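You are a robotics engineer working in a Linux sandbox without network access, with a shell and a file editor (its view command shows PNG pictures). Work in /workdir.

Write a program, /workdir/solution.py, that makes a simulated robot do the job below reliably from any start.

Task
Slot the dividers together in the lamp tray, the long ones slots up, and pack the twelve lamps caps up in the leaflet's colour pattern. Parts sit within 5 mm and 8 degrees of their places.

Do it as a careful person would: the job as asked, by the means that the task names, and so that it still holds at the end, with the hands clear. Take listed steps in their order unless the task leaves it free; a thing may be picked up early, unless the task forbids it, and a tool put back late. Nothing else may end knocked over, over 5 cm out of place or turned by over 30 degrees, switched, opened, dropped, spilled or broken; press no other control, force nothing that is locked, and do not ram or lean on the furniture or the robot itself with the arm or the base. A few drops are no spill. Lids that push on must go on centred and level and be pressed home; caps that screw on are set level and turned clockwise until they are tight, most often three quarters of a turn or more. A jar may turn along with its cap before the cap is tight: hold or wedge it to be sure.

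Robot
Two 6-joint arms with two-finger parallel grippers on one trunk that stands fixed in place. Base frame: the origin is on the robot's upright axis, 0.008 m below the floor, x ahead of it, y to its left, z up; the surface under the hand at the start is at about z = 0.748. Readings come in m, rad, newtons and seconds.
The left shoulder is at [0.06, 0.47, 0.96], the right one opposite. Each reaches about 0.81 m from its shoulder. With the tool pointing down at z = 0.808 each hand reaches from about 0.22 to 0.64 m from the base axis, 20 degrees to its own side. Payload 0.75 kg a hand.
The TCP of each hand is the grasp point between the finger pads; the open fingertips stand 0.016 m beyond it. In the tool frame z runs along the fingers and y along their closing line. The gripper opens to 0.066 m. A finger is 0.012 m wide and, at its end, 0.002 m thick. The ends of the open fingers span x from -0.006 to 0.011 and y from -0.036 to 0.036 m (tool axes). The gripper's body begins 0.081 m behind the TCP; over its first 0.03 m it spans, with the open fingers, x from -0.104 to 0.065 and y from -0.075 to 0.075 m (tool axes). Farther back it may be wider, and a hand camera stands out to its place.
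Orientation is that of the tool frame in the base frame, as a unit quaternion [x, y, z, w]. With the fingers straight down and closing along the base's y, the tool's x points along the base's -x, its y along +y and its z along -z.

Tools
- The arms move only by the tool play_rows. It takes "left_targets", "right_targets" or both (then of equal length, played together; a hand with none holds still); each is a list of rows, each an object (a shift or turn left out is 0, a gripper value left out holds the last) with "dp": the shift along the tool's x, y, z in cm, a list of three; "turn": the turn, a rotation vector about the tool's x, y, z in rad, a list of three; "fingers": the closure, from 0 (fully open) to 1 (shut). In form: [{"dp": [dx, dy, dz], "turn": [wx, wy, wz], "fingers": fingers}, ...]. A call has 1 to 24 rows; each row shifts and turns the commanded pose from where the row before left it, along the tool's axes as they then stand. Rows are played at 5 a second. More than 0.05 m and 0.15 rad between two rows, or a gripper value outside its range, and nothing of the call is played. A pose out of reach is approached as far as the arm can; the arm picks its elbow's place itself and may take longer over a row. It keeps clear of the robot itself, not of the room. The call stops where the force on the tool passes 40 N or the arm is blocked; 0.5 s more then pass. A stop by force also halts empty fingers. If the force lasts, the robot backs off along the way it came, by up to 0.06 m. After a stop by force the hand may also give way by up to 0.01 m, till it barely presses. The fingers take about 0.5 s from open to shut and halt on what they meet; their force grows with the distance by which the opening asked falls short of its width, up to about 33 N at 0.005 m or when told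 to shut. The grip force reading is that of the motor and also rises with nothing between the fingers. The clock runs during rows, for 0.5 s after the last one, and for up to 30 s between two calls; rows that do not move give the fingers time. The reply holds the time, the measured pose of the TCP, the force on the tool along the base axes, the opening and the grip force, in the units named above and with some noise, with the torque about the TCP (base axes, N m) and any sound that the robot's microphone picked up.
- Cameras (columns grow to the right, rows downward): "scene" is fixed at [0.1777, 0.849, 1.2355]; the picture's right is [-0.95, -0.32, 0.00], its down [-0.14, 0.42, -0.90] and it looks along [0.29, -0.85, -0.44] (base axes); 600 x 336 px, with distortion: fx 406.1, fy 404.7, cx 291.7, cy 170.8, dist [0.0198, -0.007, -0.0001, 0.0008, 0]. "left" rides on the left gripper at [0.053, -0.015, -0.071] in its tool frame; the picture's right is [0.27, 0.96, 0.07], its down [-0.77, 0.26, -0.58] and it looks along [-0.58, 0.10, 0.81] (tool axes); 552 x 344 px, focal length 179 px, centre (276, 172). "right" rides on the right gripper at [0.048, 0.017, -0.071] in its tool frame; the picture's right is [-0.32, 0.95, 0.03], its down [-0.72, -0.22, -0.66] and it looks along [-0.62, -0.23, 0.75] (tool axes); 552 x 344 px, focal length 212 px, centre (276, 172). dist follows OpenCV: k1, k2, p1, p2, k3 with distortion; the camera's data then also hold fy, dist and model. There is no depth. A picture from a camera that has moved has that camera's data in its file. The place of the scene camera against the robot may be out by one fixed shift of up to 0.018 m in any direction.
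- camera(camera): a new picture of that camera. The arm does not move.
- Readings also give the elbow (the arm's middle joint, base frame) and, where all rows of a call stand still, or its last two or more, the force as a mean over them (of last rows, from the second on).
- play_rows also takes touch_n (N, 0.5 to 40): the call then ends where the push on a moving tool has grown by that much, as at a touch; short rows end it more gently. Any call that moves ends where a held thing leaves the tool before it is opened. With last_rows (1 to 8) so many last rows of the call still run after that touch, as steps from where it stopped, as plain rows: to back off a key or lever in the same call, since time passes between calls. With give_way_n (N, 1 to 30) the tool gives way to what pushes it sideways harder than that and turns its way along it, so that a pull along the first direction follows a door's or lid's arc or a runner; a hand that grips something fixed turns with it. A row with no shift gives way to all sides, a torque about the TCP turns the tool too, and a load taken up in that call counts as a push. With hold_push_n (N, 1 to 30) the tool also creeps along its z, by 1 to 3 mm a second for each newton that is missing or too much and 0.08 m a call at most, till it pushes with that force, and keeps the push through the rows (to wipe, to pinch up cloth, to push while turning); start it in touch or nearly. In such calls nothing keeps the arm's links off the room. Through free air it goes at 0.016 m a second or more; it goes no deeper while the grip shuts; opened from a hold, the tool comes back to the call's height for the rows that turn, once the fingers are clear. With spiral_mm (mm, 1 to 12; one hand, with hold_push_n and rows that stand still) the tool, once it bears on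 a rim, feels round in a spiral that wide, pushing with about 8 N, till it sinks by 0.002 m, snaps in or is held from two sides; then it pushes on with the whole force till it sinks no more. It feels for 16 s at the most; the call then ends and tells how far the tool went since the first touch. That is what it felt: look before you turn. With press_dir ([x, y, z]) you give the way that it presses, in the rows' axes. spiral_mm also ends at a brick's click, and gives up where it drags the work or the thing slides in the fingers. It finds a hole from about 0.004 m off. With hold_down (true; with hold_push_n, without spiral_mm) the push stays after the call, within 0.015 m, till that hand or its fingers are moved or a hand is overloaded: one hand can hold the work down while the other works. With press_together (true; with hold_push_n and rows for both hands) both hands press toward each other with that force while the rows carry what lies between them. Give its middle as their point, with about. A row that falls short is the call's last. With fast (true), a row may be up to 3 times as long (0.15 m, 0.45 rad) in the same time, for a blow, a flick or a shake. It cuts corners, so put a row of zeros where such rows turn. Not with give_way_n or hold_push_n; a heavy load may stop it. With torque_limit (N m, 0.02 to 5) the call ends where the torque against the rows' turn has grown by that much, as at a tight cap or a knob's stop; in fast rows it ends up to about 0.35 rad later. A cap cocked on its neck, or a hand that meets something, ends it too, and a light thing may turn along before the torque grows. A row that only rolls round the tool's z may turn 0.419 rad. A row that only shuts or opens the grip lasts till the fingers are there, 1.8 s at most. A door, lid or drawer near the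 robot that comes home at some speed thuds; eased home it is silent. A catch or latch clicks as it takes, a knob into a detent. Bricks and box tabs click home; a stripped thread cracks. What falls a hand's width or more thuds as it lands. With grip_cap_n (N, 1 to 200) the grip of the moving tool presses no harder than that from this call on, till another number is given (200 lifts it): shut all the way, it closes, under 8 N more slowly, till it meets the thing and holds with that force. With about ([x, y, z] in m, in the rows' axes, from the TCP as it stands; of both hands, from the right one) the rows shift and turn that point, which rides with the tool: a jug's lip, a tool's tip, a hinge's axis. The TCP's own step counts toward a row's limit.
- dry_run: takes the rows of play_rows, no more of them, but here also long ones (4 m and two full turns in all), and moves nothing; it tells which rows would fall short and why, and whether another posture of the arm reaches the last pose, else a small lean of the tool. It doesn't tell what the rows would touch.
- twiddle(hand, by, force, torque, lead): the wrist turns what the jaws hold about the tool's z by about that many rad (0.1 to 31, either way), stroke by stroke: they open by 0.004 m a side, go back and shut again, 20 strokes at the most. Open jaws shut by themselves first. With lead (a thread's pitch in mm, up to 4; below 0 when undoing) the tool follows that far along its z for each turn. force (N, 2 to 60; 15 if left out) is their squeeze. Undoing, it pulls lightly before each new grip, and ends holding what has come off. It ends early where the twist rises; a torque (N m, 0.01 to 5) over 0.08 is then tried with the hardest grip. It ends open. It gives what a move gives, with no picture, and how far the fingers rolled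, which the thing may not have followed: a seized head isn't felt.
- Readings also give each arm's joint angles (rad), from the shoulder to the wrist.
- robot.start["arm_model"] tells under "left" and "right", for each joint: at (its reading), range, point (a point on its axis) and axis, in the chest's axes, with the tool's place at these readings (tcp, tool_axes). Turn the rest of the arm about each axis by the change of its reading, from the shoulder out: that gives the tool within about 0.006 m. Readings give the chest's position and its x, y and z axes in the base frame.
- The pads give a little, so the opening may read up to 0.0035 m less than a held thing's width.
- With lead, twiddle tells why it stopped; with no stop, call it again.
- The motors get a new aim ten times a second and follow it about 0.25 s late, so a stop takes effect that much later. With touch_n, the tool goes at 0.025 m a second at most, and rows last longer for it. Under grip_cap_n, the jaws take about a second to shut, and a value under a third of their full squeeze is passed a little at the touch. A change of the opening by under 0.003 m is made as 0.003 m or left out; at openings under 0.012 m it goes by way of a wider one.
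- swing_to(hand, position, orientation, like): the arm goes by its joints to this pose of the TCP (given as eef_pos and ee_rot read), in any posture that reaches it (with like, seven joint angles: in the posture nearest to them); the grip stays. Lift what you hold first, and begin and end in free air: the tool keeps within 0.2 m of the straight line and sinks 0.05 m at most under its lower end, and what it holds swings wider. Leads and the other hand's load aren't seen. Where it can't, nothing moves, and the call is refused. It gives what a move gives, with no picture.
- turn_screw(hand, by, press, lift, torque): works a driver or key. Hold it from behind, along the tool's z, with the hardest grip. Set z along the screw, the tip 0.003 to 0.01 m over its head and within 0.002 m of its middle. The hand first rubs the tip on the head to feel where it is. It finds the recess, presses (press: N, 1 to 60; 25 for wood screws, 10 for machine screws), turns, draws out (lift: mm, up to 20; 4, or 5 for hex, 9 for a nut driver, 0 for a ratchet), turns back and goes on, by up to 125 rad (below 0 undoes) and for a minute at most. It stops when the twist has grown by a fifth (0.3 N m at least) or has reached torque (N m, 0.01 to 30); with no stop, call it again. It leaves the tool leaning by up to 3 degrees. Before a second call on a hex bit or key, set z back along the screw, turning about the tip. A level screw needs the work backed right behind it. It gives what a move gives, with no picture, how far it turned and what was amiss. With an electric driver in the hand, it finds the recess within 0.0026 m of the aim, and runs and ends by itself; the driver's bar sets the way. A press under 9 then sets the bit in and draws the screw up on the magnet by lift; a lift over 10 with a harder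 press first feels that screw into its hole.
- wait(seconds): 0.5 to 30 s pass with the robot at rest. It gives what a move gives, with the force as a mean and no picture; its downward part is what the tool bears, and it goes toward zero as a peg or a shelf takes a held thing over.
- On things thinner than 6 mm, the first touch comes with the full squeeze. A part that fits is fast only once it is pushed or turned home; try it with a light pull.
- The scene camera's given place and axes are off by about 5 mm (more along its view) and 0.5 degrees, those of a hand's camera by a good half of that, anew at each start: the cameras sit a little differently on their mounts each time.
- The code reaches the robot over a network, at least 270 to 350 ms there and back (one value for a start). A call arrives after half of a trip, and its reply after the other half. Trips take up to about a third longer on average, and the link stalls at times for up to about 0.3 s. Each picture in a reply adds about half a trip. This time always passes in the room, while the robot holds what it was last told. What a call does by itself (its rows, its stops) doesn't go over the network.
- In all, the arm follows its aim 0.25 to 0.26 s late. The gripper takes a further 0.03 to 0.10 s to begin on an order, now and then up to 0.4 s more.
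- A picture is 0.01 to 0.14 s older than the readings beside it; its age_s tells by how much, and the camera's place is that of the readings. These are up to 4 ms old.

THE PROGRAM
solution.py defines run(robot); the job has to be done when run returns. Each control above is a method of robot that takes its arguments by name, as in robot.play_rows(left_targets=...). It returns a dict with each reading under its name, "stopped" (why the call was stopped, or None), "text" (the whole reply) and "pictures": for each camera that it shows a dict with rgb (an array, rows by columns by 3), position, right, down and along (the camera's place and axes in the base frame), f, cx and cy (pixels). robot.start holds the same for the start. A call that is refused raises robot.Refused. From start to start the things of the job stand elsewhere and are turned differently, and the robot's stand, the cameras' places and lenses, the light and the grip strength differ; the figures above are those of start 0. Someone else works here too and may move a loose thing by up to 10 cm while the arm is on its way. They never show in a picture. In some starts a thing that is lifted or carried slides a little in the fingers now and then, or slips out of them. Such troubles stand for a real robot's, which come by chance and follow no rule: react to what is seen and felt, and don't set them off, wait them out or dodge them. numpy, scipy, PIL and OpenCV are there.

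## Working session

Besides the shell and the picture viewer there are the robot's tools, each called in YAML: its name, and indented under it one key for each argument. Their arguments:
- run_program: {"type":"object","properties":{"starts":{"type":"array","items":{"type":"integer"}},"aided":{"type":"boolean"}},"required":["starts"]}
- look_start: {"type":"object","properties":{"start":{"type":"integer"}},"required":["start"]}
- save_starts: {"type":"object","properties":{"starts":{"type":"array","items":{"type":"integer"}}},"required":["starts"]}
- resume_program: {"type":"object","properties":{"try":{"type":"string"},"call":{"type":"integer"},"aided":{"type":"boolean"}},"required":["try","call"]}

Start 0 reads:
time: 0.0
left_eef_pos: [0.3014, 0.1874, 1.087]
left_ee_rot: [0.0, 1.0, 0.004, -0.004]
left_contact_force: [-0.4, 0.2, -1.0]
left_ft_torque: [-0.08, -0.06, 0.01]
left_opening: 0.0659
left_finger_force: 0.0
left_joint angles: [0.864, 0.054, 0.0, 1.415, 0.0, 1.684, 0.864]
left_elbow: [0.109, 0.4119, 1.2562]
right_eef_pos: [0.348, -0.0629, 0.9928]
right_ee_rot: [0.0, 1.0, -0.005, -0.004]
right_contact_force: [0.2, 0.1, 0.9]
right_ft_torque: [0.0, 0.0, 0.0]
right_opening: 0.0659
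right_finger_force: 0.1
right_joint angles: [0.955, 0.524, 0.0, 1.038, 0.002, 1.593, 0.953]
right_elbow: [0.1759, -0.305, 1.1899]
chest position: [-0.0, -0.0, 0.9601]
chest axes: [[1.0, -0.0003, 0.0], [0.0003, 1.0, 0.0], [0.0, 0.0, 1.0]]
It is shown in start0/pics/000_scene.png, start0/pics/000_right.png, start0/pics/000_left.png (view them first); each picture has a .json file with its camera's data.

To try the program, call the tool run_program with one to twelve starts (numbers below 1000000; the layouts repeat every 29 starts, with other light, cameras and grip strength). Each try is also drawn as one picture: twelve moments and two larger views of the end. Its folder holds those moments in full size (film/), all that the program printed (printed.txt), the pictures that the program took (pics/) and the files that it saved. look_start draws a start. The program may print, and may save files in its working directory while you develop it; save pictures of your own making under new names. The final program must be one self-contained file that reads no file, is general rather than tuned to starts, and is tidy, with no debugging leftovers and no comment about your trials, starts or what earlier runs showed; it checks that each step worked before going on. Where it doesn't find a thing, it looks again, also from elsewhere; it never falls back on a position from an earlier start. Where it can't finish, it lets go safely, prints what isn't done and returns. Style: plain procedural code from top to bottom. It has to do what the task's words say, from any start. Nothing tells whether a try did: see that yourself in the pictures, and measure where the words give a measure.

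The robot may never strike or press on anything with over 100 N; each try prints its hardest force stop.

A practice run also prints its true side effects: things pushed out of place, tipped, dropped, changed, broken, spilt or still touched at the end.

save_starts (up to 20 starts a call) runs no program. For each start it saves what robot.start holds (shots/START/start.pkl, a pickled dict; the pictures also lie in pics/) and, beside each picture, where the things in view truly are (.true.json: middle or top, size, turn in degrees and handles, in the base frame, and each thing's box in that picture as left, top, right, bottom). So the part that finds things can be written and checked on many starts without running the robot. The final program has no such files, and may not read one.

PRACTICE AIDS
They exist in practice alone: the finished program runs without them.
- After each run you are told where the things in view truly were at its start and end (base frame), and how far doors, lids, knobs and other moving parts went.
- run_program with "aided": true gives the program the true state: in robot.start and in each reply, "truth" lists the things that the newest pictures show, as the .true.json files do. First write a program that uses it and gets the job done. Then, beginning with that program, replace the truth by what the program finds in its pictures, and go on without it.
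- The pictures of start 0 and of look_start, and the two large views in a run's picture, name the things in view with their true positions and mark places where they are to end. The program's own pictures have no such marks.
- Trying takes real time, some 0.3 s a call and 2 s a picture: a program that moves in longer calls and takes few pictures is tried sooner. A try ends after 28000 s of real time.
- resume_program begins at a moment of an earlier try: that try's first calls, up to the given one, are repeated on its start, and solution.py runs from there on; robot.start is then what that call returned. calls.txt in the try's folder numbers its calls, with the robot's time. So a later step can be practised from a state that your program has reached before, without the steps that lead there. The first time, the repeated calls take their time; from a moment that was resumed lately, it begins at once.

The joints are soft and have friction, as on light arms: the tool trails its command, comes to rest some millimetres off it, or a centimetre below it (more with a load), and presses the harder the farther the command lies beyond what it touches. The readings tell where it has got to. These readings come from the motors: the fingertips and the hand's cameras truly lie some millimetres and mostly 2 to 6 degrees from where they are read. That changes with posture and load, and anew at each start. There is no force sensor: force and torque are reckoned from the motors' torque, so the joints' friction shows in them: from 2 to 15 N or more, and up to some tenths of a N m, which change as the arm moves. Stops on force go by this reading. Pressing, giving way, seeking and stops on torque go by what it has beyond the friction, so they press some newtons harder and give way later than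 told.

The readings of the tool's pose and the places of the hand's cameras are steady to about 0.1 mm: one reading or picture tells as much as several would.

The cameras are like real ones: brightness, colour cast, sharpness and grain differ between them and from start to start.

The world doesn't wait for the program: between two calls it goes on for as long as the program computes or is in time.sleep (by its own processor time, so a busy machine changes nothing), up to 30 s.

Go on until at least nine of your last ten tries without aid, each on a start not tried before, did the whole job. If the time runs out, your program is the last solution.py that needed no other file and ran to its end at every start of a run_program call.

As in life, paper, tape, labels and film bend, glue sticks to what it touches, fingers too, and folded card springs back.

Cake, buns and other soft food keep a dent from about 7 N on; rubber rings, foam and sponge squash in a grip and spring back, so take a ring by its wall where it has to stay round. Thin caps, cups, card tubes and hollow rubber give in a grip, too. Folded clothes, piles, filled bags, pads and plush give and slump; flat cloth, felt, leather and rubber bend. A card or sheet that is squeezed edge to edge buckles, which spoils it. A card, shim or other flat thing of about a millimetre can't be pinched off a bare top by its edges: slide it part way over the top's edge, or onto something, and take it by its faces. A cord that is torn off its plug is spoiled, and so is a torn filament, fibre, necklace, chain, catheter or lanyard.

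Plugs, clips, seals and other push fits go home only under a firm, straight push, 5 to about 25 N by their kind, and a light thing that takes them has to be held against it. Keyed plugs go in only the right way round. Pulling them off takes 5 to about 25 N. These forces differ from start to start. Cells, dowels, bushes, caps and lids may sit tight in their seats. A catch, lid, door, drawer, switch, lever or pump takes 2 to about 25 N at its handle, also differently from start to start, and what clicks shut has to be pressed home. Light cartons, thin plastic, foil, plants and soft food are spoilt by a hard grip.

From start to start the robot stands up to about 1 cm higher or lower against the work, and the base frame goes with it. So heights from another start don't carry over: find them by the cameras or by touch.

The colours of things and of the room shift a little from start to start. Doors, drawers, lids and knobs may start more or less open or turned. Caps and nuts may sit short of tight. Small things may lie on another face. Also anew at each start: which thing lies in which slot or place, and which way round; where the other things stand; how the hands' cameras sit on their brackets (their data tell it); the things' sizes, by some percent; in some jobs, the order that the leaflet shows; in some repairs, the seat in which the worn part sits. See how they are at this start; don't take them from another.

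```bash
cd /workdir; ls -laR . | head -50; for f in start0/pics/*.json; do echo $f; cat $f; echo; done; nproc; free -g
```

```text
.:
total 16
drwxr-xr-x  4 agent agent 4096 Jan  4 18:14 .
drwxr-xr-x 22 root  root  4096 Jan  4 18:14 ..
drwxr-xr-x  2 agent agent 4096 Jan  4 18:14 pics
drwxr-xr-x  3 agent agent 4096 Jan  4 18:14 start0

./pics:
total 8
drwxr-xr-x 2 agent agent 4096 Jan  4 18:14 .
drwxr-xr-x 4 agent agent 4096 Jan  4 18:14 ..

./start0:
total 12
drwxr-xr-x 3 agent agent 4096 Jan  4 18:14 .
drwxr-xr-x 4 agent agent 4096 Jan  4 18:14 ..
drwxr-xr-x 2 agent agent 4096 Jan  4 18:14 pics

./start0/pics:
total 900
drwxr-xr-x 2 agent agent   4096 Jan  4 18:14 .
drwxr-xr-x 3 agent agent   4096 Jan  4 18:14 ..
-rw-r--r-- 1 agent agent    197 Jan  1  1970 000_left.json
-rw-r--r-- 1 agent agent 318183 Jan  1  1970 000_left.png
-rw-r--r-- 1 agent agent    200 Jan  1  1970 000_right.json
-rw-r--r-- 1 agent agent 295652 Jan  1  1970 000_right.png
-rw-r--r-- 1 agent agent    274 Jan  1  1970 000_scene.json
-rw-r--r-- 1 agent agent 282175 Jan  1  1970 000_scene.png
start0/pics/000_left.json
{"position": [0.249, 0.1712, 1.1578], "right": [-0.2717, 0.9604, -0.0613], "down": [0.7744, 0.256, 0.5786], "along": [0.5714, 0.1098, -0.8133], "f": 179.0, "cx": 276.0, "cy": 172.0, "age_s": 0.112}
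start0/pics/000_right.json
{"position": [0.2998, -0.0455, 1.0633], "right": [0.3165, 0.9478, -0.0394], "down": [0.7256, -0.2151, 0.6536], "along": [0.611, -0.2354, -0.7558], "f": 211.5, "cx": 276.0, "cy": 172.0, "age_s": 0.123}
start0/pics/000_scene.json
{"position": [0.1777, 0.849, 1.2355], "right": [-0.9462, -0.3237, 0.0], "down": [-0.1438, 0.4203, -0.8959], "along": [0.29, -0.8477, -0.4442], "f": 406.1, "cx": 291.7, "cy": 170.8, "fy": 404.7, "dist": [0.0198, -0.007, -0.0001, 0.0008, 0], "model": "radial", "age_s": 0.103}
2
               total        used        free      shared  buff/cache   available
Mem:               3           0           3           0           0           3
Swap:              0           0           0
```

View /workdir/start0/pics/000_scene.png

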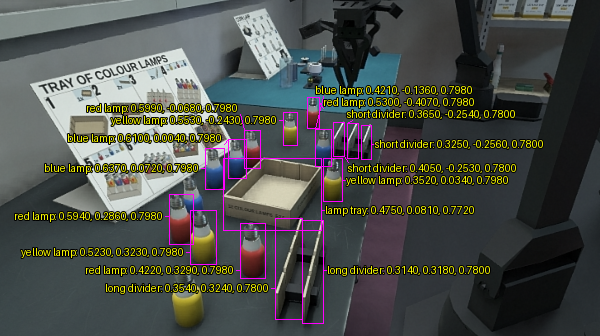

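View /workdir/start0/pics/000_right.png

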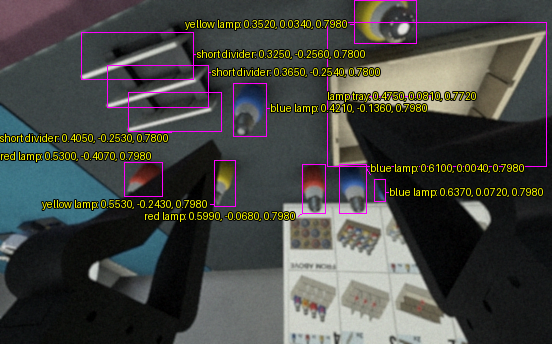

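View /workdir/start0/pics/000_left.png

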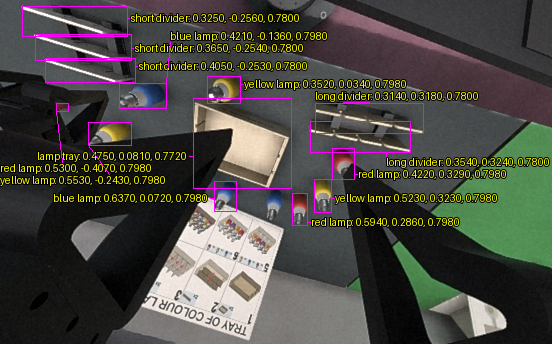

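save_starts:
  starts: [0,1,2,3,4,5,6,7,8,9,10,11,12,13,14,15,16,17,18,19]

```text
shots/0: start.pkl, pics/000_scene.true.json, pics/000_right.true.json, pics/000_left.true.json
shots/1: start.pkl, pics/000_scene.true.json, pics/000_right.true.json, pics/000_left.true.json
shots/2: start.pkl, pics/000_scene.true.json, pics/000_right.true.json, pics/000_left.true.json
shots/3: start.pkl, pics/000_scene.true.json, pics/000_right.true.json, pics/000_left.true.json
shots/4: start.pkl, pics/000_scene.true.json, pics/000_right.true.json, pics/000_left.true.json
shots/5: start.pkl, pics/000_scene.true.json, pics/000_right.true.json, pics/000_left.true.json
shots/6: start.pkl, pics/000_scene.true.json, pics/000_right.true.json, pics/000_left.true.json
shots/7: start.pkl, pics/000_scene.true.json, pics/000_right.true.json, pics/000_left.true.json
shots/8: start.pkl, pics/000_scene.true.json, pics/000_right.true.json, pics/000_left.true.json
shots/9: start.pkl, pics/000_scene.true.json, pics/000_right.true.json, pics/000_left.true.json
shots/10: start.pkl, pics/000_scene.true.json, pics/000_right.true.json, pics/000_left.true.json
shots/11: start.pkl, pics/000_scene.true.json, pics/000_right.true.json, pics/000_left.true.json
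shots/12: start.pkl, pics/000_scene.true.json, pics/000_right.true.json, pics/000_left.true.json
shots/13: start.pkl, pics/000_scene.true.json, pics/000_right.true.json, pics/000_left.true.json
shots/14: start.pkl, pics/000_scene.true.json, pics/000_right.true.json, pics/000_left.true.json
shots/15: start.pkl, pics/000_scene.true.json, pics/000_right.true.json, pics/000_left.true.json
shots/16: start.pkl, pics/000_scene.true.json, pics/000_right.true.json, pics/000_left.true.json
shots/17: start.pkl, pics/000_scene.true.json, pics/000_right.true.json, pics/000_left.true.json
shots/18: start.pkl, pics/000_scene.true.json, pics/000_right.true.json, pics/000_left.true.json
shots/19: start.pkl, pics/000_scene.true.json, pics/000_right.true.json, pics/000_left.true.json
```

look_start:
  start: 1

```text
time: 0.0
left_eef_pos: [0.3404, 0.099, 1.0086]
left_ee_rot: [-0.001, 1.0, 0.005, -0.003]
left_contact_force: [-0.3, 0.1, -0.2]
left_ft_torque: [0.05, 0.0, 0.01]
left_opening: 0.066
left_finger_force: 0.0
left_joint angles: [0.923, 0.384, 0.0, 1.213, -0.002, 1.557, 0.925]
left_elbow: [0.1609, 0.3358, 1.216]
right_eef_pos: [0.3129, -0.1651, 1.0396]
right_ee_rot: [0.0, 1.0, -0.003, -0.004]
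right_contact_force: [0.8, 0.4, 0.2]
right_ft_torque: [-0.02, -0.01, 0.05]
right_opening: 0.066
right_finger_force: 0.1
right_joint angles: [0.876, 0.131, 0.0, 1.473, 0.005, 1.546, 0.874]
right_elbow: [0.123, -0.3941, 1.2499]
chest position: [0.0001, -0.0, 0.9599]
chest axes: [[1.0, 0.0, 0.0], [0.0, 1.0, 0.0], [0.0, 0.0, 1.0]]
pictures: runs/002_start1/pics/000_scene.png, runs/002_start1/pics/000_right.png, runs/002_start1/pics/000_left.png
```

```bash
cd /workdir; cat shots/0/pics/000_scene.true.json; echo; python3 -c "
import pickle
d=pickle.load(open('shots/0/start.pkl','rb'))
for k,v in d.items():
    if k=='pictures':
        for c,p in v.items(): print(c,{a:(b if a!='rgb' else b.shape) for a,b in p.items()})
    else: print(k,':',v)
"; python3 -V; pip list 2>/dev/null
```

```text
{"time_s": 0.0, "things": [{"name": "lamp tray", "centre": [0.475, 0.081, 0.772], "size": [0.211, 0.154, 0.048], "yaw": -92.0, "tilt": 0, "foot_top_z": [0.748, 0.796], "box": [223, 158, 321, 230]}, {"name": "long divider", "centre": [0.314, 0.318, 0.78], "size": [0.202, 0.004, 0.054], "yaw": -82.0, "tilt": 0, "foot_top_z": [0.753, 0.806], "box": [302, 220, 323, 323]}, {"name": "long divider", "centre": [0.354, 0.324, 0.78], "size": [0.202, 0.004, 0.054], "yaw": -82.0, "tilt": 0, "foot_top_z": [0.753, 0.806], "box": [275, 218, 302, 319]}, {"name": "short divider", "centre": [0.325, -0.256, 0.78], "size": [0.145, 0.004, 0.054], "yaw": 92.0, "tilt": 0, "foot_top_z": [0.753, 0.806], "box": [361, 125, 371, 159]}, {"name": "short divider", "centre": [0.365, -0.254, 0.78], "size": [0.145, 0.004, 0.054], "yaw": 92.0, "tilt": 0, "foot_top_z": [0.753, 0.806], "box": [347, 123, 358, 158]}, {"name": "short divider", "centre": [0.405, -0.253, 0.78], "size": [0.145, 0.004, 0.054], "yaw": 92.0, "tilt":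 0, "foot_top_z": [0.753, 0.806], "box": [333, 122, 344, 156]}, {"name": "red lamp", "centre": [0.422, 0.329, 0.798], "size": [0.042, 0.042, 0.1], "yaw": -31.0, "tilt": 0, "foot_top_z": [0.748, 0.848], "box": [240, 223, 265, 278]}, {"name": "yellow lamp", "centre": [0.523, 0.323, 0.798], "size": [0.042, 0.042, 0.1], "yaw": -179.0, "tilt": 0, "foot_top_z": [0.748, 0.848], "box": [190, 210, 216, 264]}, {"name": "blue lamp", "centre": [0.637, 0.072, 0.798], "size": [0.042, 0.042, 0.1], "yaw": 124.0, "tilt": 0, "foot_top_z": [0.748, 0.848], "box": [205, 148, 224, 189]}, {"name": "red lamp", "centre": [0.53, -0.407, 0.798], "size": [0.042, 0.042, 0.1], "yaw": 63.0, "tilt": 0, "foot_top_z": [0.748, 0.848], "box": [307, 97, 319, 128]}, {"name": "yellow lamp", "centre": [0.352, 0.034, 0.798], "size": [0.042, 0.042, 0.1], "yaw": -160.0, "tilt": 0, "foot_top_z": [0.748, 0.848], "box": [323, 158, 342, 201]}, {"name": "blue lamp", "centre": [0.61, 0.004, 0.798], "size": [0.042, 0.042, 0.1], "yaw": 115.0, "tilt": 0, "foot_top_z": [0.748, 0.848], "box": [228, 139, 246, 178]}, {"name": "red lamp", "centre": [0.594, 0.286, 0.798], "size": [0.042, 0.042, 0.1], "yaw": 84.0, "tilt": 0, "foot_top_z": [0.748, 0.848], "box": [169, 194, 193, 244]}, {"name": "yellow lamp", "centre": [0.553, -0.243, 0.798], "size": [0.042, 0.042, 0.1], "yaw": 14.0, "tilt": 0, "foot_top_z": [0.748, 0.848], "box": [283, 112, 297, 145]}, {"name": "blue lamp", "centre": [0.421, -0.136, 0.798], "size": [0.042, 0.042, 0.1], "yaw": 76.0, "tilt": 0, "foot_top_z": [0.748, 0.848], "box": [315, 129, 331, 166]}, {"name": "red lamp", "centre": [0.599, -0.068, 0.798], "size": [0.042, 0.042, 0.1], "yaw": 136.0, "tilt": 0, "foot_top_z": [0.748, 0.848], "box": [244, 130, 260, 168]}]}
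stopped : None
text : time: 0.0
left_eef_pos: [0.3014, 0.1874, 1.087]
left_ee_rot: [0.0, 1.0, 0.004, -0.004]
left_contact_force: [-0.4, 0.2, -1.0]
left_ft_torque: [-0.08, -0.06, 0.01]
left_opening: 0.0659
left_finger_force: 0.0
left_joint angles: [0.864, 0.054, 0.0, 1.415, 0.0, 1.684, 0.864]
left_elbow: [0.109, 0.4119, 1.2562]
right_eef_pos: [0.348, -0.0629, 0.9928]
right_ee_rot: [0.0, 1.0, -0.005, -0.004]
right_contact_force: [0.2, 0.1, 0.9]
right_ft_torque: [0.0, 0.0, 0.0]
right_opening: 0.0659
right_finger_force: 0.1
right_joint angles: [0.955, 0.524, 0.0, 1.038, 0.002, 1.593, 0.953]
right_elbow: [0.1759, -0.305, 1.1899]
chest position: [-0.0, -0.0, 0.9601]
chest axes: [[1.0, -0.0003, 0.0], [0.0003, 1.0, 0.0], [0.0, 0.0, 1.0]]
time : 0.0
left_eef_pos : [0.3014, 0.1874, 1.087]
left_ee_rot : [0.0, 1.0, 0.004, -0.004]
left_contact_force : [-0.4, 0.2, -1.0]
left_ft_torque : [-0.08, -0.06, 0.01]
left_opening : 0.0659
left_finger_force : 0.0
left_joint angles : [0.864, 0.054, 0.0, 1.415, 0.0, 1.684, 0.864]
left_elbow : [0.109, 0.4119, 1.2562]
right_eef_pos : [0.348, -0.0629, 0.9928]
right_ee_rot : [0.0, 1.0, -0.005, -0.004]
right_contact_force : [0.2, 0.1, 0.9]
right_ft_torque : [0.0, 0.0, 0.0]
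right_opening : 0.0659
right_finger_force : 0.1
right_joint angles : [0.955, 0.524, 0.0, 1.038, 0.002, 1.593, 0.953]
right_elbow : [0.1759, -0.305, 1.1899]
chest position : [-0.0, -0.0, 0.9601]
chest axes : [[1.0, -0.0003, 0.0], [0.0003, 1.0, 0.0], [0.0, 0.0, 1.0]]
scene {'position': array([0.1777, 0.849 , 1.2355]), 'right': array([-0.9462, -0.3237,  0.    ]), 'down': array([-0.1438,  0.4203, -0.8959]), 'along': array([ 0.29  , -0.8477, -0.4442]), 'f': 406.1, 'cx': 291.7, 'cy': 170.8, 'fy': 404.7, 'dist': array([ 0.0198, -0.007 , -0.0001,  0.0008,  0.    ]), 'model': 'radial', 'age_s': 0.103, 'rgb': (336, 600, 3)}
right {'position': array([ 0.2998, -0.0455,  1.0633]), 'right': array([ 0.3165,  0.9478, -0.0394]), 'down': array([ 0.7256, -0.2151,  0.6536]), 'along': array([ 0.611 , -0.2354, -0.7558]), 'f': 211.5, 'cx': 276.0, 'cy': 172.0, 'age_s': 0.123, 'rgb': (344, 552, 3)}
left {'position': array([0.249 , 0.1712, 1.1578]), 'right': array([-0.2717,  0.9604, -0.0613]), 'down': array([0.7744, 0.256 , 0.5786]), 'along': array([ 0.5714,  0.1098, -0.8133]), 'f': 179.0, 'cx': 276.0, 'cy': 172.0, 'age_s': 0.112, 'rgb': (344, 552, 3)}
arm_model : {'left': {'at': [0.86411, 0.05393, 0.0, 1.41529, -0.00017, 1.68459, 0.86359], 'range': [[-3.05433, 3.05433], [-1.81514, 1.22173], [0.0, 0.0], [0.03491, 3.10669], [-3.05433, 3.05433], [-1.8326, 2.19911], [-3.05433, 3.05433]], 'point': [[0.06, 0.47, -0.048], [0.06, 0.47, 0.0], [0.06, 0.47, 0.0], [0.1091, 0.4125, 0.2963], [0.2383, 0.2611, 0.3166], [0.3029, 0.1855, 0.3268], [0.3021, 0.1865, 0.222]], 'axis': [[0.0, 0.0, -1.0], [0.7605, 0.6493, 0.0], [0.0, 0.0, 0.0], [0.7605, 0.6493, 0.0], [-0.646, 0.7566, -0.1013], [0.7605, 0.6493, 0.0001], [0.0079, -0.0094, 0.9999]], 'slides': [False, False, False, False, False, False, False], 'tcp': [0.3014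, 0.1874, 0.127], 'tool_axes': [[-1.0, -0.0004, 0.0071], [-0.0003, 1.0, 0.0094], [-0.0071, 0.0094, -0.9999]]}, 'right': {'at': [0.9547, 0.52395, 0.0, 1.03865, 0.00157, 1.59279, 0.95278], 'range': [[-3.05433, 3.05433], [-1.81514, 1.22173], [0.0, 0.0], [0.03491, 3.10669], [-3.05433, 3.05433], [-1.8326, 2.19911], [-3.05433, 3.05433]], 'point': [[0.06, -0.47, -0.0481], [0.06, -0.47, 0.0], [0.06, -0.47, 0.0], [0.1765, -0.3054, 0.23], [0.2921, -0.1422, 0.2316], [0.3499, -0.0606, 0.2324], [0.3489, -0.0617, 0.1277]], 'axis': [[0.0, 0.0, 1.0], [-0.8162, 0.5778, 0.0], [0.0, 0.0, 0.0], [-0.8162, 0.5778, 0.0], [0.5778, 0.8161, 0.0081], [-0.8162, 0.5778, 0.0015], [-0.0093, -0.0105, -0.9999]], 'slides': [False, False, False, False, False, False, False], 'tcp': [0.3481, -0.0627, 0.0327], 'tool_axes': [[-1.0, -0.0011, 0.0085], [-0.0012, 0.9999, -0.0105], [-0.0085, -0.0105, -0.9999]]}}
Python 3.13.15
```

save_starts:
  starts: [20,21,22,23,24,25,26,27,28]

```text
shots/20: start.pkl, pics/000_scene.true.json, pics/000_right.true.json, pics/000_left.true.json
shots/21: start.pkl, pics/000_scene.true.json, pics/000_right.true.json, pics/000_left.true.json
shots/22: start.pkl, pics/000_scene.true.json, pics/000_right.true.json, pics/000_left.true.json
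shots/23: start.pkl, pics/000_scene.true.json, pics/000_right.true.json, pics/000_left.true.json
shots/24: start.pkl, pics/000_scene.true.json, pics/000_right.true.json, pics/000_left.true.json
shots/25: start.pkl, pics/000_scene.true.json, pics/000_right.true.json, pics/000_left.true.json
shots/26: start.pkl, pics/000_scene.true.json, pics/000_right.true.json, pics/000_left.true.json
shots/27: start.pkl, pics/000_scene.true.json, pics/000_right.true.json, pics/000_left.true.json
shots/28: start.pkl, pics/000_scene.true.json, pics/000_right.true.json, pics/000_left.true.json
```

View /workdir/runs/002_start1/pics/000_scene.png

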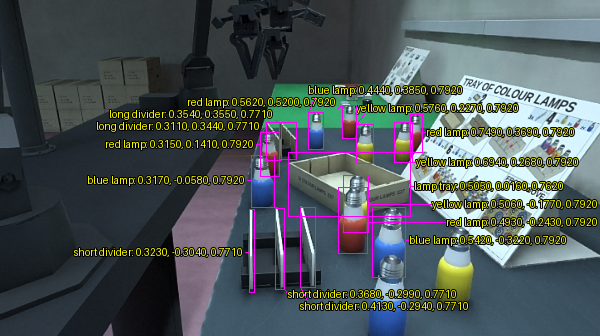

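```bash
cd /workdir; mkdir -p dev view; cat > dev/common.py <<'E'
import pickle, json, glob, numpy as np, cv2
def load(s): return pickle.load(open(f'/workdir/shots/{s}/start.pkl','rb'))
def truth(s):
    T={}
    for f in glob.glob(f'/workdir/shots/{s}/pics/*.true.json'):
        for t in json.load(open(f))['things']:
            T[(t['name'],tuple(t.get('centre',t.get('top',[]))))]=t
    return [T[k] for k in sorted(T)]
def save(name,rgb,z=1):
    if z!=1: rgb=cv2.resize(rgb,None,fx=z,fy=z,interpolation=cv2.INTER_CUBIC)
    cv2.imwrite('/workdir/view/'+name,rgb[...,::-1] if rgb.ndim==3 else rgb)
E
cd dev; python3 -c "
from common import *
import scipy; print(cv2.__version__, np.__version__, scipy.__version__)
for s in range(29):
    d=load(s); T=truth(s)
    p=d['pictures']
    print(s,'scene',p['scene']['position'],p['scene']['f'],p['scene']['rgb'].shape,'L',p['left']['f'],p['left']['rgb'].shape,'dist' in p['left'],'R',p['right']['f'], 'n lamps',sum('lamp' in t['name'] and 'tray' not in t['name'] for t in T), set(t['name'] for t in T if 'lamp' not in t['name'] and 'divider' not in t['name']))
    seen=set()
    for t in T:
        k=t['name'].split()[-1] if 'divider' not in t['name'] else t['name']
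        if k in seen: continue
        seen.add(k); print('    ',t['name'],t['centre'],t['size'],t['yaw'],t['tilt'],t['foot_top_z'])
"; python3 -c "
import sys; sys.path.insert(0,'/workdir/dev')
from common import *
for k in range(2):
    ims=[cv2.resize(load(s)['pictures']['scene']['rgb'],(600,336)) for s in range(k*9,k*9+9)]
    save(f'm{k}.png',np.vstack([np.hstack(ims[i*3:i*3+3]) for i in range(3)]))
"
```

```text
4.12.0 2.3.5 1.16.1
0 scene [0.1777 0.849  1.2355] 406.1 (336, 600, 3) L 179.0 (344, 552, 3) False R 211.5 n lamps 10 set()
     blue lamp [0.421, -0.136, 0.798] [0.042, 0.042, 0.1] 76.0 0 [0.748, 0.848]
     lamp tray [0.475, 0.081, 0.772] [0.211, 0.154, 0.048] -92.0 0 [0.748, 0.796]
     long divider [0.314, 0.318, 0.78] [0.202, 0.004, 0.054] -82.0 0 [0.753, 0.806]
     short divider [0.325, -0.256, 0.78] [0.145, 0.004, 0.054] 92.0 0 [0.753, 0.806]
1 scene [ 0.4052 -0.916   1.1215] 420.0 (336, 600, 3) L 220.6 (344, 552, 3) False R 187.6 n lamps 10 set()
     blue lamp [0.317, -0.058, 0.792] [0.047, 0.047, 0.112] 68.0 0 [0.736, 0.848]
     lamp tray [0.505, 0.016, 0.762] [0.237, 0.172, 0.054] -58.0 0 [0.736, 0.789]
     long divider [0.311, 0.344, 0.771] [0.227, 0.004, 0.06] -76.0 0 [0.741, 0.801]
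     short divider [0.323, -0.304, 0.771] [0.162, 0.004, 0.06] 97.0 0 [0.741, 0.801]
2 scene [0.5269 0.9252 1.0837] 450.9 (336, 600, 3) L 196.4 (344, 552, 3) False R 212.4 n lamps 10 set()
     blue lamp [0.312, 0.143, 0.79] [0.042, 0.042, 0.1] 141.0 0 [0.74, 0.841]
     lamp tray [0.462, 0.041, 0.764] [0.211, 0.154, 0.048] 169.0 0 [0.74, 0.788]
     long divider [0.311, 0.307, 0.772] [0.202, 0.004, 0.054] -106.0 0 [0.745, 0.799]
     short divider [0.285, -0.243, 0.772] [0.145, 0.004, 0.054] 134.0 0 [0.745, 0.799]
3 scene [ 0.2411 -0.9022  1.2033] 427.3 (336, 600, 3) L 224.6 (344, 552, 3) False R 225.0 n lamps 10 set()
     blue lamp [0.468, 0.226, 0.79] [0.044, 0.044, 0.106] 178.0 0 [0.737, 0.843]
     lamp tray [0.509, -0.053, 0.763] [0.223, 0.162, 0.05] 176.0 0 [0.737, 0.788]
     long divider [0.294, 0.311, 0.771] [0.213, 0.004, 0.056] -66.0 0 [0.742, 0.799]
     short divider [0.363, -0.315, 0.771] [0.153, 0.004, 0.056] 93.0 0 [0.742, 0.799]
4 scene [0.3121 0.8855 1.1757] 431.2 (336, 600, 3) L 201.5 (344, 552, 3) False R 221.1 n lamps 10 set()
     blue lamp [0.331, -0.485, 0.781] [0.042, 0.042, 0.099] 58.0 0 [0.731, 0.83]
     lamp tray [0.476, -0.023, 0.755] [0.209, 0.152, 0.047] -85.0 0 [0.731, 0.778]
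     long divider [0.33, 0.275, 0.762] [0.2, 0.004, 0.053] -109.0 0 [0.736, 0.789]
     short divider [0.361, -0.392, 0.762] [0.143, 0.004, 0.053] 136.0 0 [0.736, 0.789]
5 scene [ 0.2263 -0.8097  1.307 ] 419.7 (336, 600, 3) L 179.3 (344, 552, 3) False R 192.4 n lamps 10 set()
     blue lamp [0.326, -0.348, 0.787] [0.042, 0.042, 0.099] -93.0 0 [0.737, 0.836]
     lamp tray [0.522, 0.062, 0.761] [0.209, 0.152, 0.047] -83.0 0 [0.737, 0.784]
     long divider [0.321, 0.409, 0.768] [0.2, 0.004, 0.053] -84.0 0 [0.742, 0.795]
     short divider [0.338, -0.114, 0.768] [0.143, 0.004, 0.053] 66.0 0 [0.742, 0.795]
6 scene [ 0.2654 -0.8727  1.1254] 453.1 (336, 600, 3) L 191.0 (344, 552, 3) False R 183.8 n lamps 10 set()
     blue lamp [0.414, -0.41, 0.791] [0.047, 0.047, 0.112] 120.0 0 [0.734, 0.847]
     lamp tray [0.455, 0.106, 0.761] [0.237, 0.172, 0.054] 95.0 0 [0.734, 0.788]
     long divider [0.292, 0.383, 0.77] [0.227, 0.004, 0.06] -77.0 0 [0.74, 0.8]
     short divider [0.34, -0.22, 0.77] [0.162, 0.004, 0.06] 99.0 0 [0.74, 0.8]
7 scene [-0.4578 -1.4043  1.5914] 439.7 (336, 600, 3) L 182.9 (344, 552, 3) False R 213.0 n lamps 10 set()
     blue lamp [0.436, -0.213, 0.797] [0.042, 0.042, 0.1] 170.0 0 [0.747, 0.847]
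     lamp tray [0.439, -0.031, 0.77] [0.21, 0.153, 0.048] -97.0 0 [0.747, 0.794]
     long divider [0.339, 0.233, 0.778] [0.201, 0.004, 0.053] -98.0 0 [0.751, 0.805]
     short divider [0.394, -0.367, 0.778] [0.144, 0.004, 0.053] 108.0 0 [0.751, 0.805]
8 scene [0.2378 0.7971 1.2925] 385.7 (336, 600, 3) L 186.7 (344, 552, 3) False R 189.1 n lamps 10 set()
     blue lamp [0.291, -0.126, 0.791] [0.041, 0.041, 0.098] -14.0 0 [0.742, 0.84]
     lamp tray [0.414, 0.033, 0.765] [0.207, 0.151, 0.047] -93.0 0 [0.742, 0.789]
     long divider [0.29, 0.318, 0.773] [0.198, 0.004, 0.052] -77.0 0 [0.746, 0.799]
     short divider [0.29, -0.288, 0.773] [0.142, 0.004, 0.052] 111.0 0 [0.746, 0.799]
9 scene [0.1717 1.0487 1.3431] 453.1 (336, 600, 3) L 214.0 (344, 552, 3) False R 189.0 n lamps 10 set()
     blue lamp [0.399, -0.4, 0.799] [0.041, 0.041, 0.099] -30.0 0 [0.75, 0.849]
     lamp tray [0.419, -0.127, 0.773] [0.208, 0.151, 0.047] -103.0 0 [0.75, 0.797]
     long divider [0.394, 0.133, 0.781] [0.199, 0.004, 0.053] -102.0 0 [0.755, 0.807]
     short divider [0.285, -0.336, 0.781] [0.143, 0.004, 0.053] 116.0 0 [0.755, 0.807]
10 scene [0.2726 1.0469 1.2177] 462.2 (336, 600, 3) L 188.3 (344, 552, 3) False R 222.3 n lamps 10 set()
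     blue lamp [0.491, -0.385, 0.785] [0.045, 0.045, 0.107] 4.0 0 [0.732, 0.839]
     lamp tray [0.401, 0.064, 0.757] [0.226, 0.164, 0.051] -106.0 0 [0.732, 0.783]
     long divider [0.37, 0.437, 0.765] [0.216, 0.004, 0.057] -98.0 0 [0.737, 0.794]
     short divider [0.268, -0.214, 0.765] [0.155, 0.004, 0.057] 49.0 0 [0.737, 0.794]
11 scene [0.0526 0.8653 1.2637] 423.0 (336, 600, 3) L 211.6 (344, 552, 3) False R 207.9 n lamps 10 set()
     blue lamp [0.277, 0.169, 0.781] [0.042, 0.042, 0.099] 98.0 0 [0.731, 0.831]
     lamp tray [0.428, 0.06, 0.755] [0.209, 0.152, 0.047] -84.0 0 [0.731, 0.778]
     long divider [0.327, 0.398, 0.762] [0.2, 0.004, 0.053] -83.0 0 [0.736, 0.789]
     short divider [0.36, -0.236, 0.762] [0.143, 0.004, 0.053] 102.0 0 [0.736, 0.789]
12 scene [ 0.4195 -0.8822  1.2299] 430.5 (336, 600, 3) L 193.5 (344, 552, 3) False R 211.4 n lamps 10 set()
     blue lamp [0.382, 0.326, 0.78] [0.041, 0.041, 0.097] 166.0 0 [0.732, 0.829]
     lamp tray [0.509, -0.029, 0.755] [0.204, 0.149, 0.046] -68.0 0 [0.732, 0.778]
     long divider [0.29, 0.253, 0.762] [0.196, 0.004, 0.052] -74.0 0 [0.736, 0.788]
     short divider [0.297, -0.361, 0.762] [0.14, 0.004, 0.052] 97.0 0 [0.736, 0.788]
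13 scene [ 0.2327 -0.9988  1.1245] 448.6 (336, 600, 3) L 207.8 (344, 552, 3) False R 203.6 n lamps 10 set()
     blue lamp [0.284, -0.167, 0.797] [0.046, 0.046, 0.111] 53.0 0 [0.742, 0.853]
     lamp tray [0.458, -0.106, 0.768] [0.233, 0.17, 0.053] -89.0 0 [0.742, 0.795]
     long divider [0.326, 0.225, 0.777] [0.223, 0.004, 0.059] -105.0 0 [0.747, 0.806]
     short divider [0.205, -0.4, 0.772] [0.16, 0.004, 0.059] 73.0 0 [0.742, 0.801]
14 scene [0.0971 1.0073 1.1813] 440.7 (336, 600, 3) L 221.6 (344, 552, 3) False R 201.4 n lamps 10 set()
     blue lamp [0.574, 0.388, 0.796] [0.042, 0.042, 0.1] -145.0 0 [0.746, 0.846]
     lamp tray [0.416, 0.105, 0.77] [0.211, 0.154, 0.048] 74.0 0 [0.746, 0.793]
     long divider [0.277, 0.407, 0.777] [0.202, 0.004, 0.054] -94.0 0 [0.75, 0.804]
     short divider [0.416, -0.181, 0.777] [0.145, 0.004, 0.054] 116.0 0 [0.75, 0.804]
15 scene [0.4352 0.8102 1.1895] 448.6 (336, 600, 3) L 204.8 (344, 552, 3) False R 217.6 n lamps 10 set()
     blue lamp [0.315, -0.527, 0.802] [0.046, 0.046, 0.109] -155.0 0 [0.748, 0.857]
     lamp tray [0.52, -0.096, 0.774] [0.23, 0.167, 0.052] -115.0 0 [0.748, 0.8]
     long divider [0.389, 0.173, 0.782] [0.22, 0.004, 0.058] -109.0 0 [0.753, 0.811]
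     short divider [0.357, -0.346, 0.782] [0.158, 0.004, 0.058] 71.0 0 [0.753, 0.811]
16 scene [ 0.2514 -0.8904  1.3177] 444.1 (336, 600, 3) L 208.2 (344, 552, 3) False R 211.9 n lamps 10 set()
     blue lamp [0.272, 0.091, 0.799] [0.045, 0.045, 0.106] -45.0 0 [0.746, 0.852]
     lamp tray [0.465, 0.021, 0.771] [0.224, 0.163, 0.051] -94.0 0 [0.746, 0.796]
     long divider [0.293, 0.277, 0.779] [0.214, 0.004, 0.057] -62.0 0 [0.751, 0.808]
     short divider [0.304, -0.25, 0.779] [0.153, 0.004, 0.057] 102.0 0 [0.751, 0.808]
17 scene [ 0.305  -0.8379  1.1797] 413.7 (336, 600, 3) L 210.7 (344, 552, 3) False R 224.5 n lamps 10 set()
     blue lamp [0.349, 0.443, 0.797] [0.041, 0.041, 0.099] 42.0 0 [0.748, 0.846]
     lamp tray [0.42, 0.083, 0.771] [0.207, 0.151, 0.047] 99.0 0 [0.748, 0.795]
     long divider [0.268, 0.312, 0.779] [0.199, 0.004, 0.053] -91.0 0 [0.752, 0.805]
     short divider [0.303, -0.138, 0.779] [0.142, 0.004, 0.053] 75.0 0 [0.752, 0.805]
18 scene [0.1244 1.2045 1.3228] 435.4 (336, 600, 3) L 180.5 (344, 552, 3) False R 209.2 n lamps 10 set()
     blue lamp [0.39, 0.102, 0.798] [0.044, 0.044, 0.105] -149.0 0 [0.746, 0.851]
     lamp tray [0.468, -0.045, 0.771] [0.222, 0.162, 0.05] -2.0 0 [0.746, 0.796]
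     long divider [0.294, 0.33, 0.779] [0.213, 0.004, 0.056] -95.0 0 [0.751, 0.807]
     short divider [0.338, -0.215, 0.779] [0.152, 0.004, 0.056] 85.0 0 [0.751, 0.807]
19 scene [ 0.0901 -0.7768  1.2111] 457.6 (336, 600, 3) L 190.7 (344, 552, 3) False R 191.8 n lamps 10 set()
     blue lamp [0.382, -0.169, 0.79] [0.045, 0.045, 0.107] -117.0 0 [0.737, 0.844]
     lamp tray [0.518, 0.019, 0.762] [0.226, 0.164, 0.051] -92.0 0 [0.737, 0.788]
     long divider [0.391, 0.31, 0.77] [0.216, 0.004, 0.057] -92.0 0 [0.742, 0.799]
     short divider [0.34, -0.297, 0.77] [0.155, 0.004, 0.057] 71.0 0 [0.742, 0.799]
20 scene [0.3636 0.8796 1.1925] 442.7 (336, 600, 3) L 188.8 (344, 552, 3) False R 209.7 n lamps 10 set()
     blue lamp [0.526, -0.357, 0.798] [0.048, 0.048, 0.113] -164.0 0 [0.741, 0.855]
     lamp tray [0.515, 0.028, 0.768] [0.239, 0.174, 0.054] -110.0 0 [0.741, 0.795]
     long divider [0.397, 0.254, 0.777] [0.228, 0.004, 0.06] -95.0 0 [0.747, 0.807]
     short divider [0.306, -0.287, 0.777] [0.164, 0.004, 0.06] 82.0 0 [0.747, 0.807]
21 scene [0.0223 0.8676 1.2756] 440.6 (336, 600, 3) L 221.2 (344, 552, 3) False R 201.0 n lamps 10 set()
     blue lamp [0.483, 0.182, 0.784] [0.046, 0.046, 0.109] 116.0 0 [0.73, 0.839]
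     lamp tray [0.49, 0.013, 0.756] [0.229, 0.167, 0.052] 5.0 0 [0.73, 0.782]
     long divider [0.306, 0.366, 0.764] [0.219, 0.004, 0.058] -88.0 0 [0.735, 0.793]
     short divider [0.328, -0.283, 0.764] [0.157, 0.004, 0.058] 94.0 0 [0.735, 0.793]
22 scene [ 0.0273 -0.9305  1.217 ] 412.6 (336, 600, 3) L 206.0 (344, 552, 3) False R 184.7 n lamps 10 set()
     blue lamp [0.43, -0.625, 0.788] [0.047, 0.047, 0.113] 171.0 0 [0.731, 0.844]
     lamp tray [0.511, -0.105, 0.758] [0.238, 0.174, 0.054] -25.0 0 [0.731, 0.785]
     long divider [0.427, 0.176, 0.767] [0.228, 0.004, 0.06] -102.0 0 [0.737, 0.797]
     short divider [0.343, -0.357, 0.767] [0.164, 0.004, 0.06] 79.0 0 [0.737, 0.797]
23 scene [ 0.0643 -1.0956  1.3486] 448.6 (336, 600, 3) L 224.8 (344, 552, 3) False R 214.7 n lamps 10 set()
     blue lamp [0.359, 0.327, 0.79] [0.045, 0.045, 0.108] 127.0 0 [0.736, 0.844]
     lamp tray [0.454, 0.084, 0.762] [0.228, 0.166, 0.052] 152.0 0 [0.736, 0.787]
     long divider [0.257, 0.394, 0.77] [0.218, 0.004, 0.058] -99.0 0 [0.741, 0.799]
     short divider [0.313, -0.232, 0.77] [0.156, 0.004, 0.058] 117.0 0 [0.741, 0.799]
24 scene [ 0.0395 -0.7656  1.2504] 392.6 (336, 600, 3) L 193.1 (344, 552, 3) False R 206.3 n lamps 10 set()
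     blue lamp [0.303, 0.357, 0.795] [0.043, 0.043, 0.104] -74.0 0 [0.743, 0.847]
     lamp tray [0.469, 0.009, 0.768] [0.218, 0.159, 0.049] 94.0 0 [0.743, 0.793]
     long divider [0.268, 0.197, 0.776] [0.209, 0.004, 0.055] -74.0 0 [0.748, 0.803]
     short divider [0.457, -0.269, 0.776] [0.15, 0.004, 0.055] 97.0 0 [0.748, 0.803]
25 scene [ 0.1218 -1.1694  1.3121] 439.7 (336, 600, 3) L 216.5 (344, 552, 3) False R 204.0 n lamps 10 set()
     blue lamp [0.363, -0.431, 0.78] [0.041, 0.041, 0.099] -35.0 0 [0.731, 0.829]
     lamp tray [0.476, -0.014, 0.754] [0.208, 0.151, 0.047] -13.0 0 [0.731, 0.778]
     long divider [0.41, 0.259, 0.762] [0.199, 0.004, 0.053] -90.0 0 [0.735, 0.788]
     short divider [0.309, -0.16, 0.762] [0.142, 0.004, 0.053] 65.0 0 [0.735, 0.788]
26 scene [0.1256 0.7863 1.2572] 393.2 (336, 600, 3) L 200.1 (344, 552, 3) False R 200.8 n lamps 10 set()
     blue lamp [0.347, 0.046, 0.799] [0.043, 0.043, 0.102] -10.0 0 [0.748, 0.85]
     lamp tray [0.533, -0.027, 0.772] [0.216, 0.157, 0.049] -135.0 0 [0.748, 0.797]
     long divider [0.307, 0.303, 0.78] [0.206, 0.004, 0.055] -85.0 0 [0.753, 0.808]
     short divider [0.404, -0.274, 0.78] [0.148, 0.004, 0.055] 114.0 0 [0.753, 0.808]
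27 scene [0.2945 0.8348 1.245 ] 444.1 (336, 600, 3) L 223.3 (344, 552, 3) False R 196.3 n lamps 10 set()
     blue lamp [0.454, -0.377, 0.794] [0.043, 0.043, 0.102] -28.0 0 [0.743, 0.845]
     lamp tray [0.494, -0.182, 0.767] [0.215, 0.157, 0.049] 157.0 0 [0.743, 0.791]
     long divider [0.453, 0.158, 0.775] [0.206, 0.004, 0.054] -127.0 0 [0.747, 0.802]
     short divider [0.29, -0.398, 0.775] [0.147, 0.004, 0.054] 80.0 0 [0.747, 0.802]
28 scene [ 0.3193 -0.9226  1.2228] 462.2 (336, 600, 3) L 206.0 (344, 552, 3) False R 188.3 n lamps 10 set()
     blue lamp [0.522, -0.142, 0.792] [0.043, 0.043, 0.102] 31.0 0 [0.741, 0.843]
     lamp tray [0.454, 0.046, 0.766] [0.214, 0.156, 0.049] -63.0 0 [0.741, 0.79]
     long divider [0.237, 0.297, 0.773] [0.205, 0.004, 0.054] -78.0 0 [0.746, 0.801]
     short divider [0.323, -0.223, 0.773] [0.147, 0.004, 0.054] 102.0 0 [0.746, 0.801]
```

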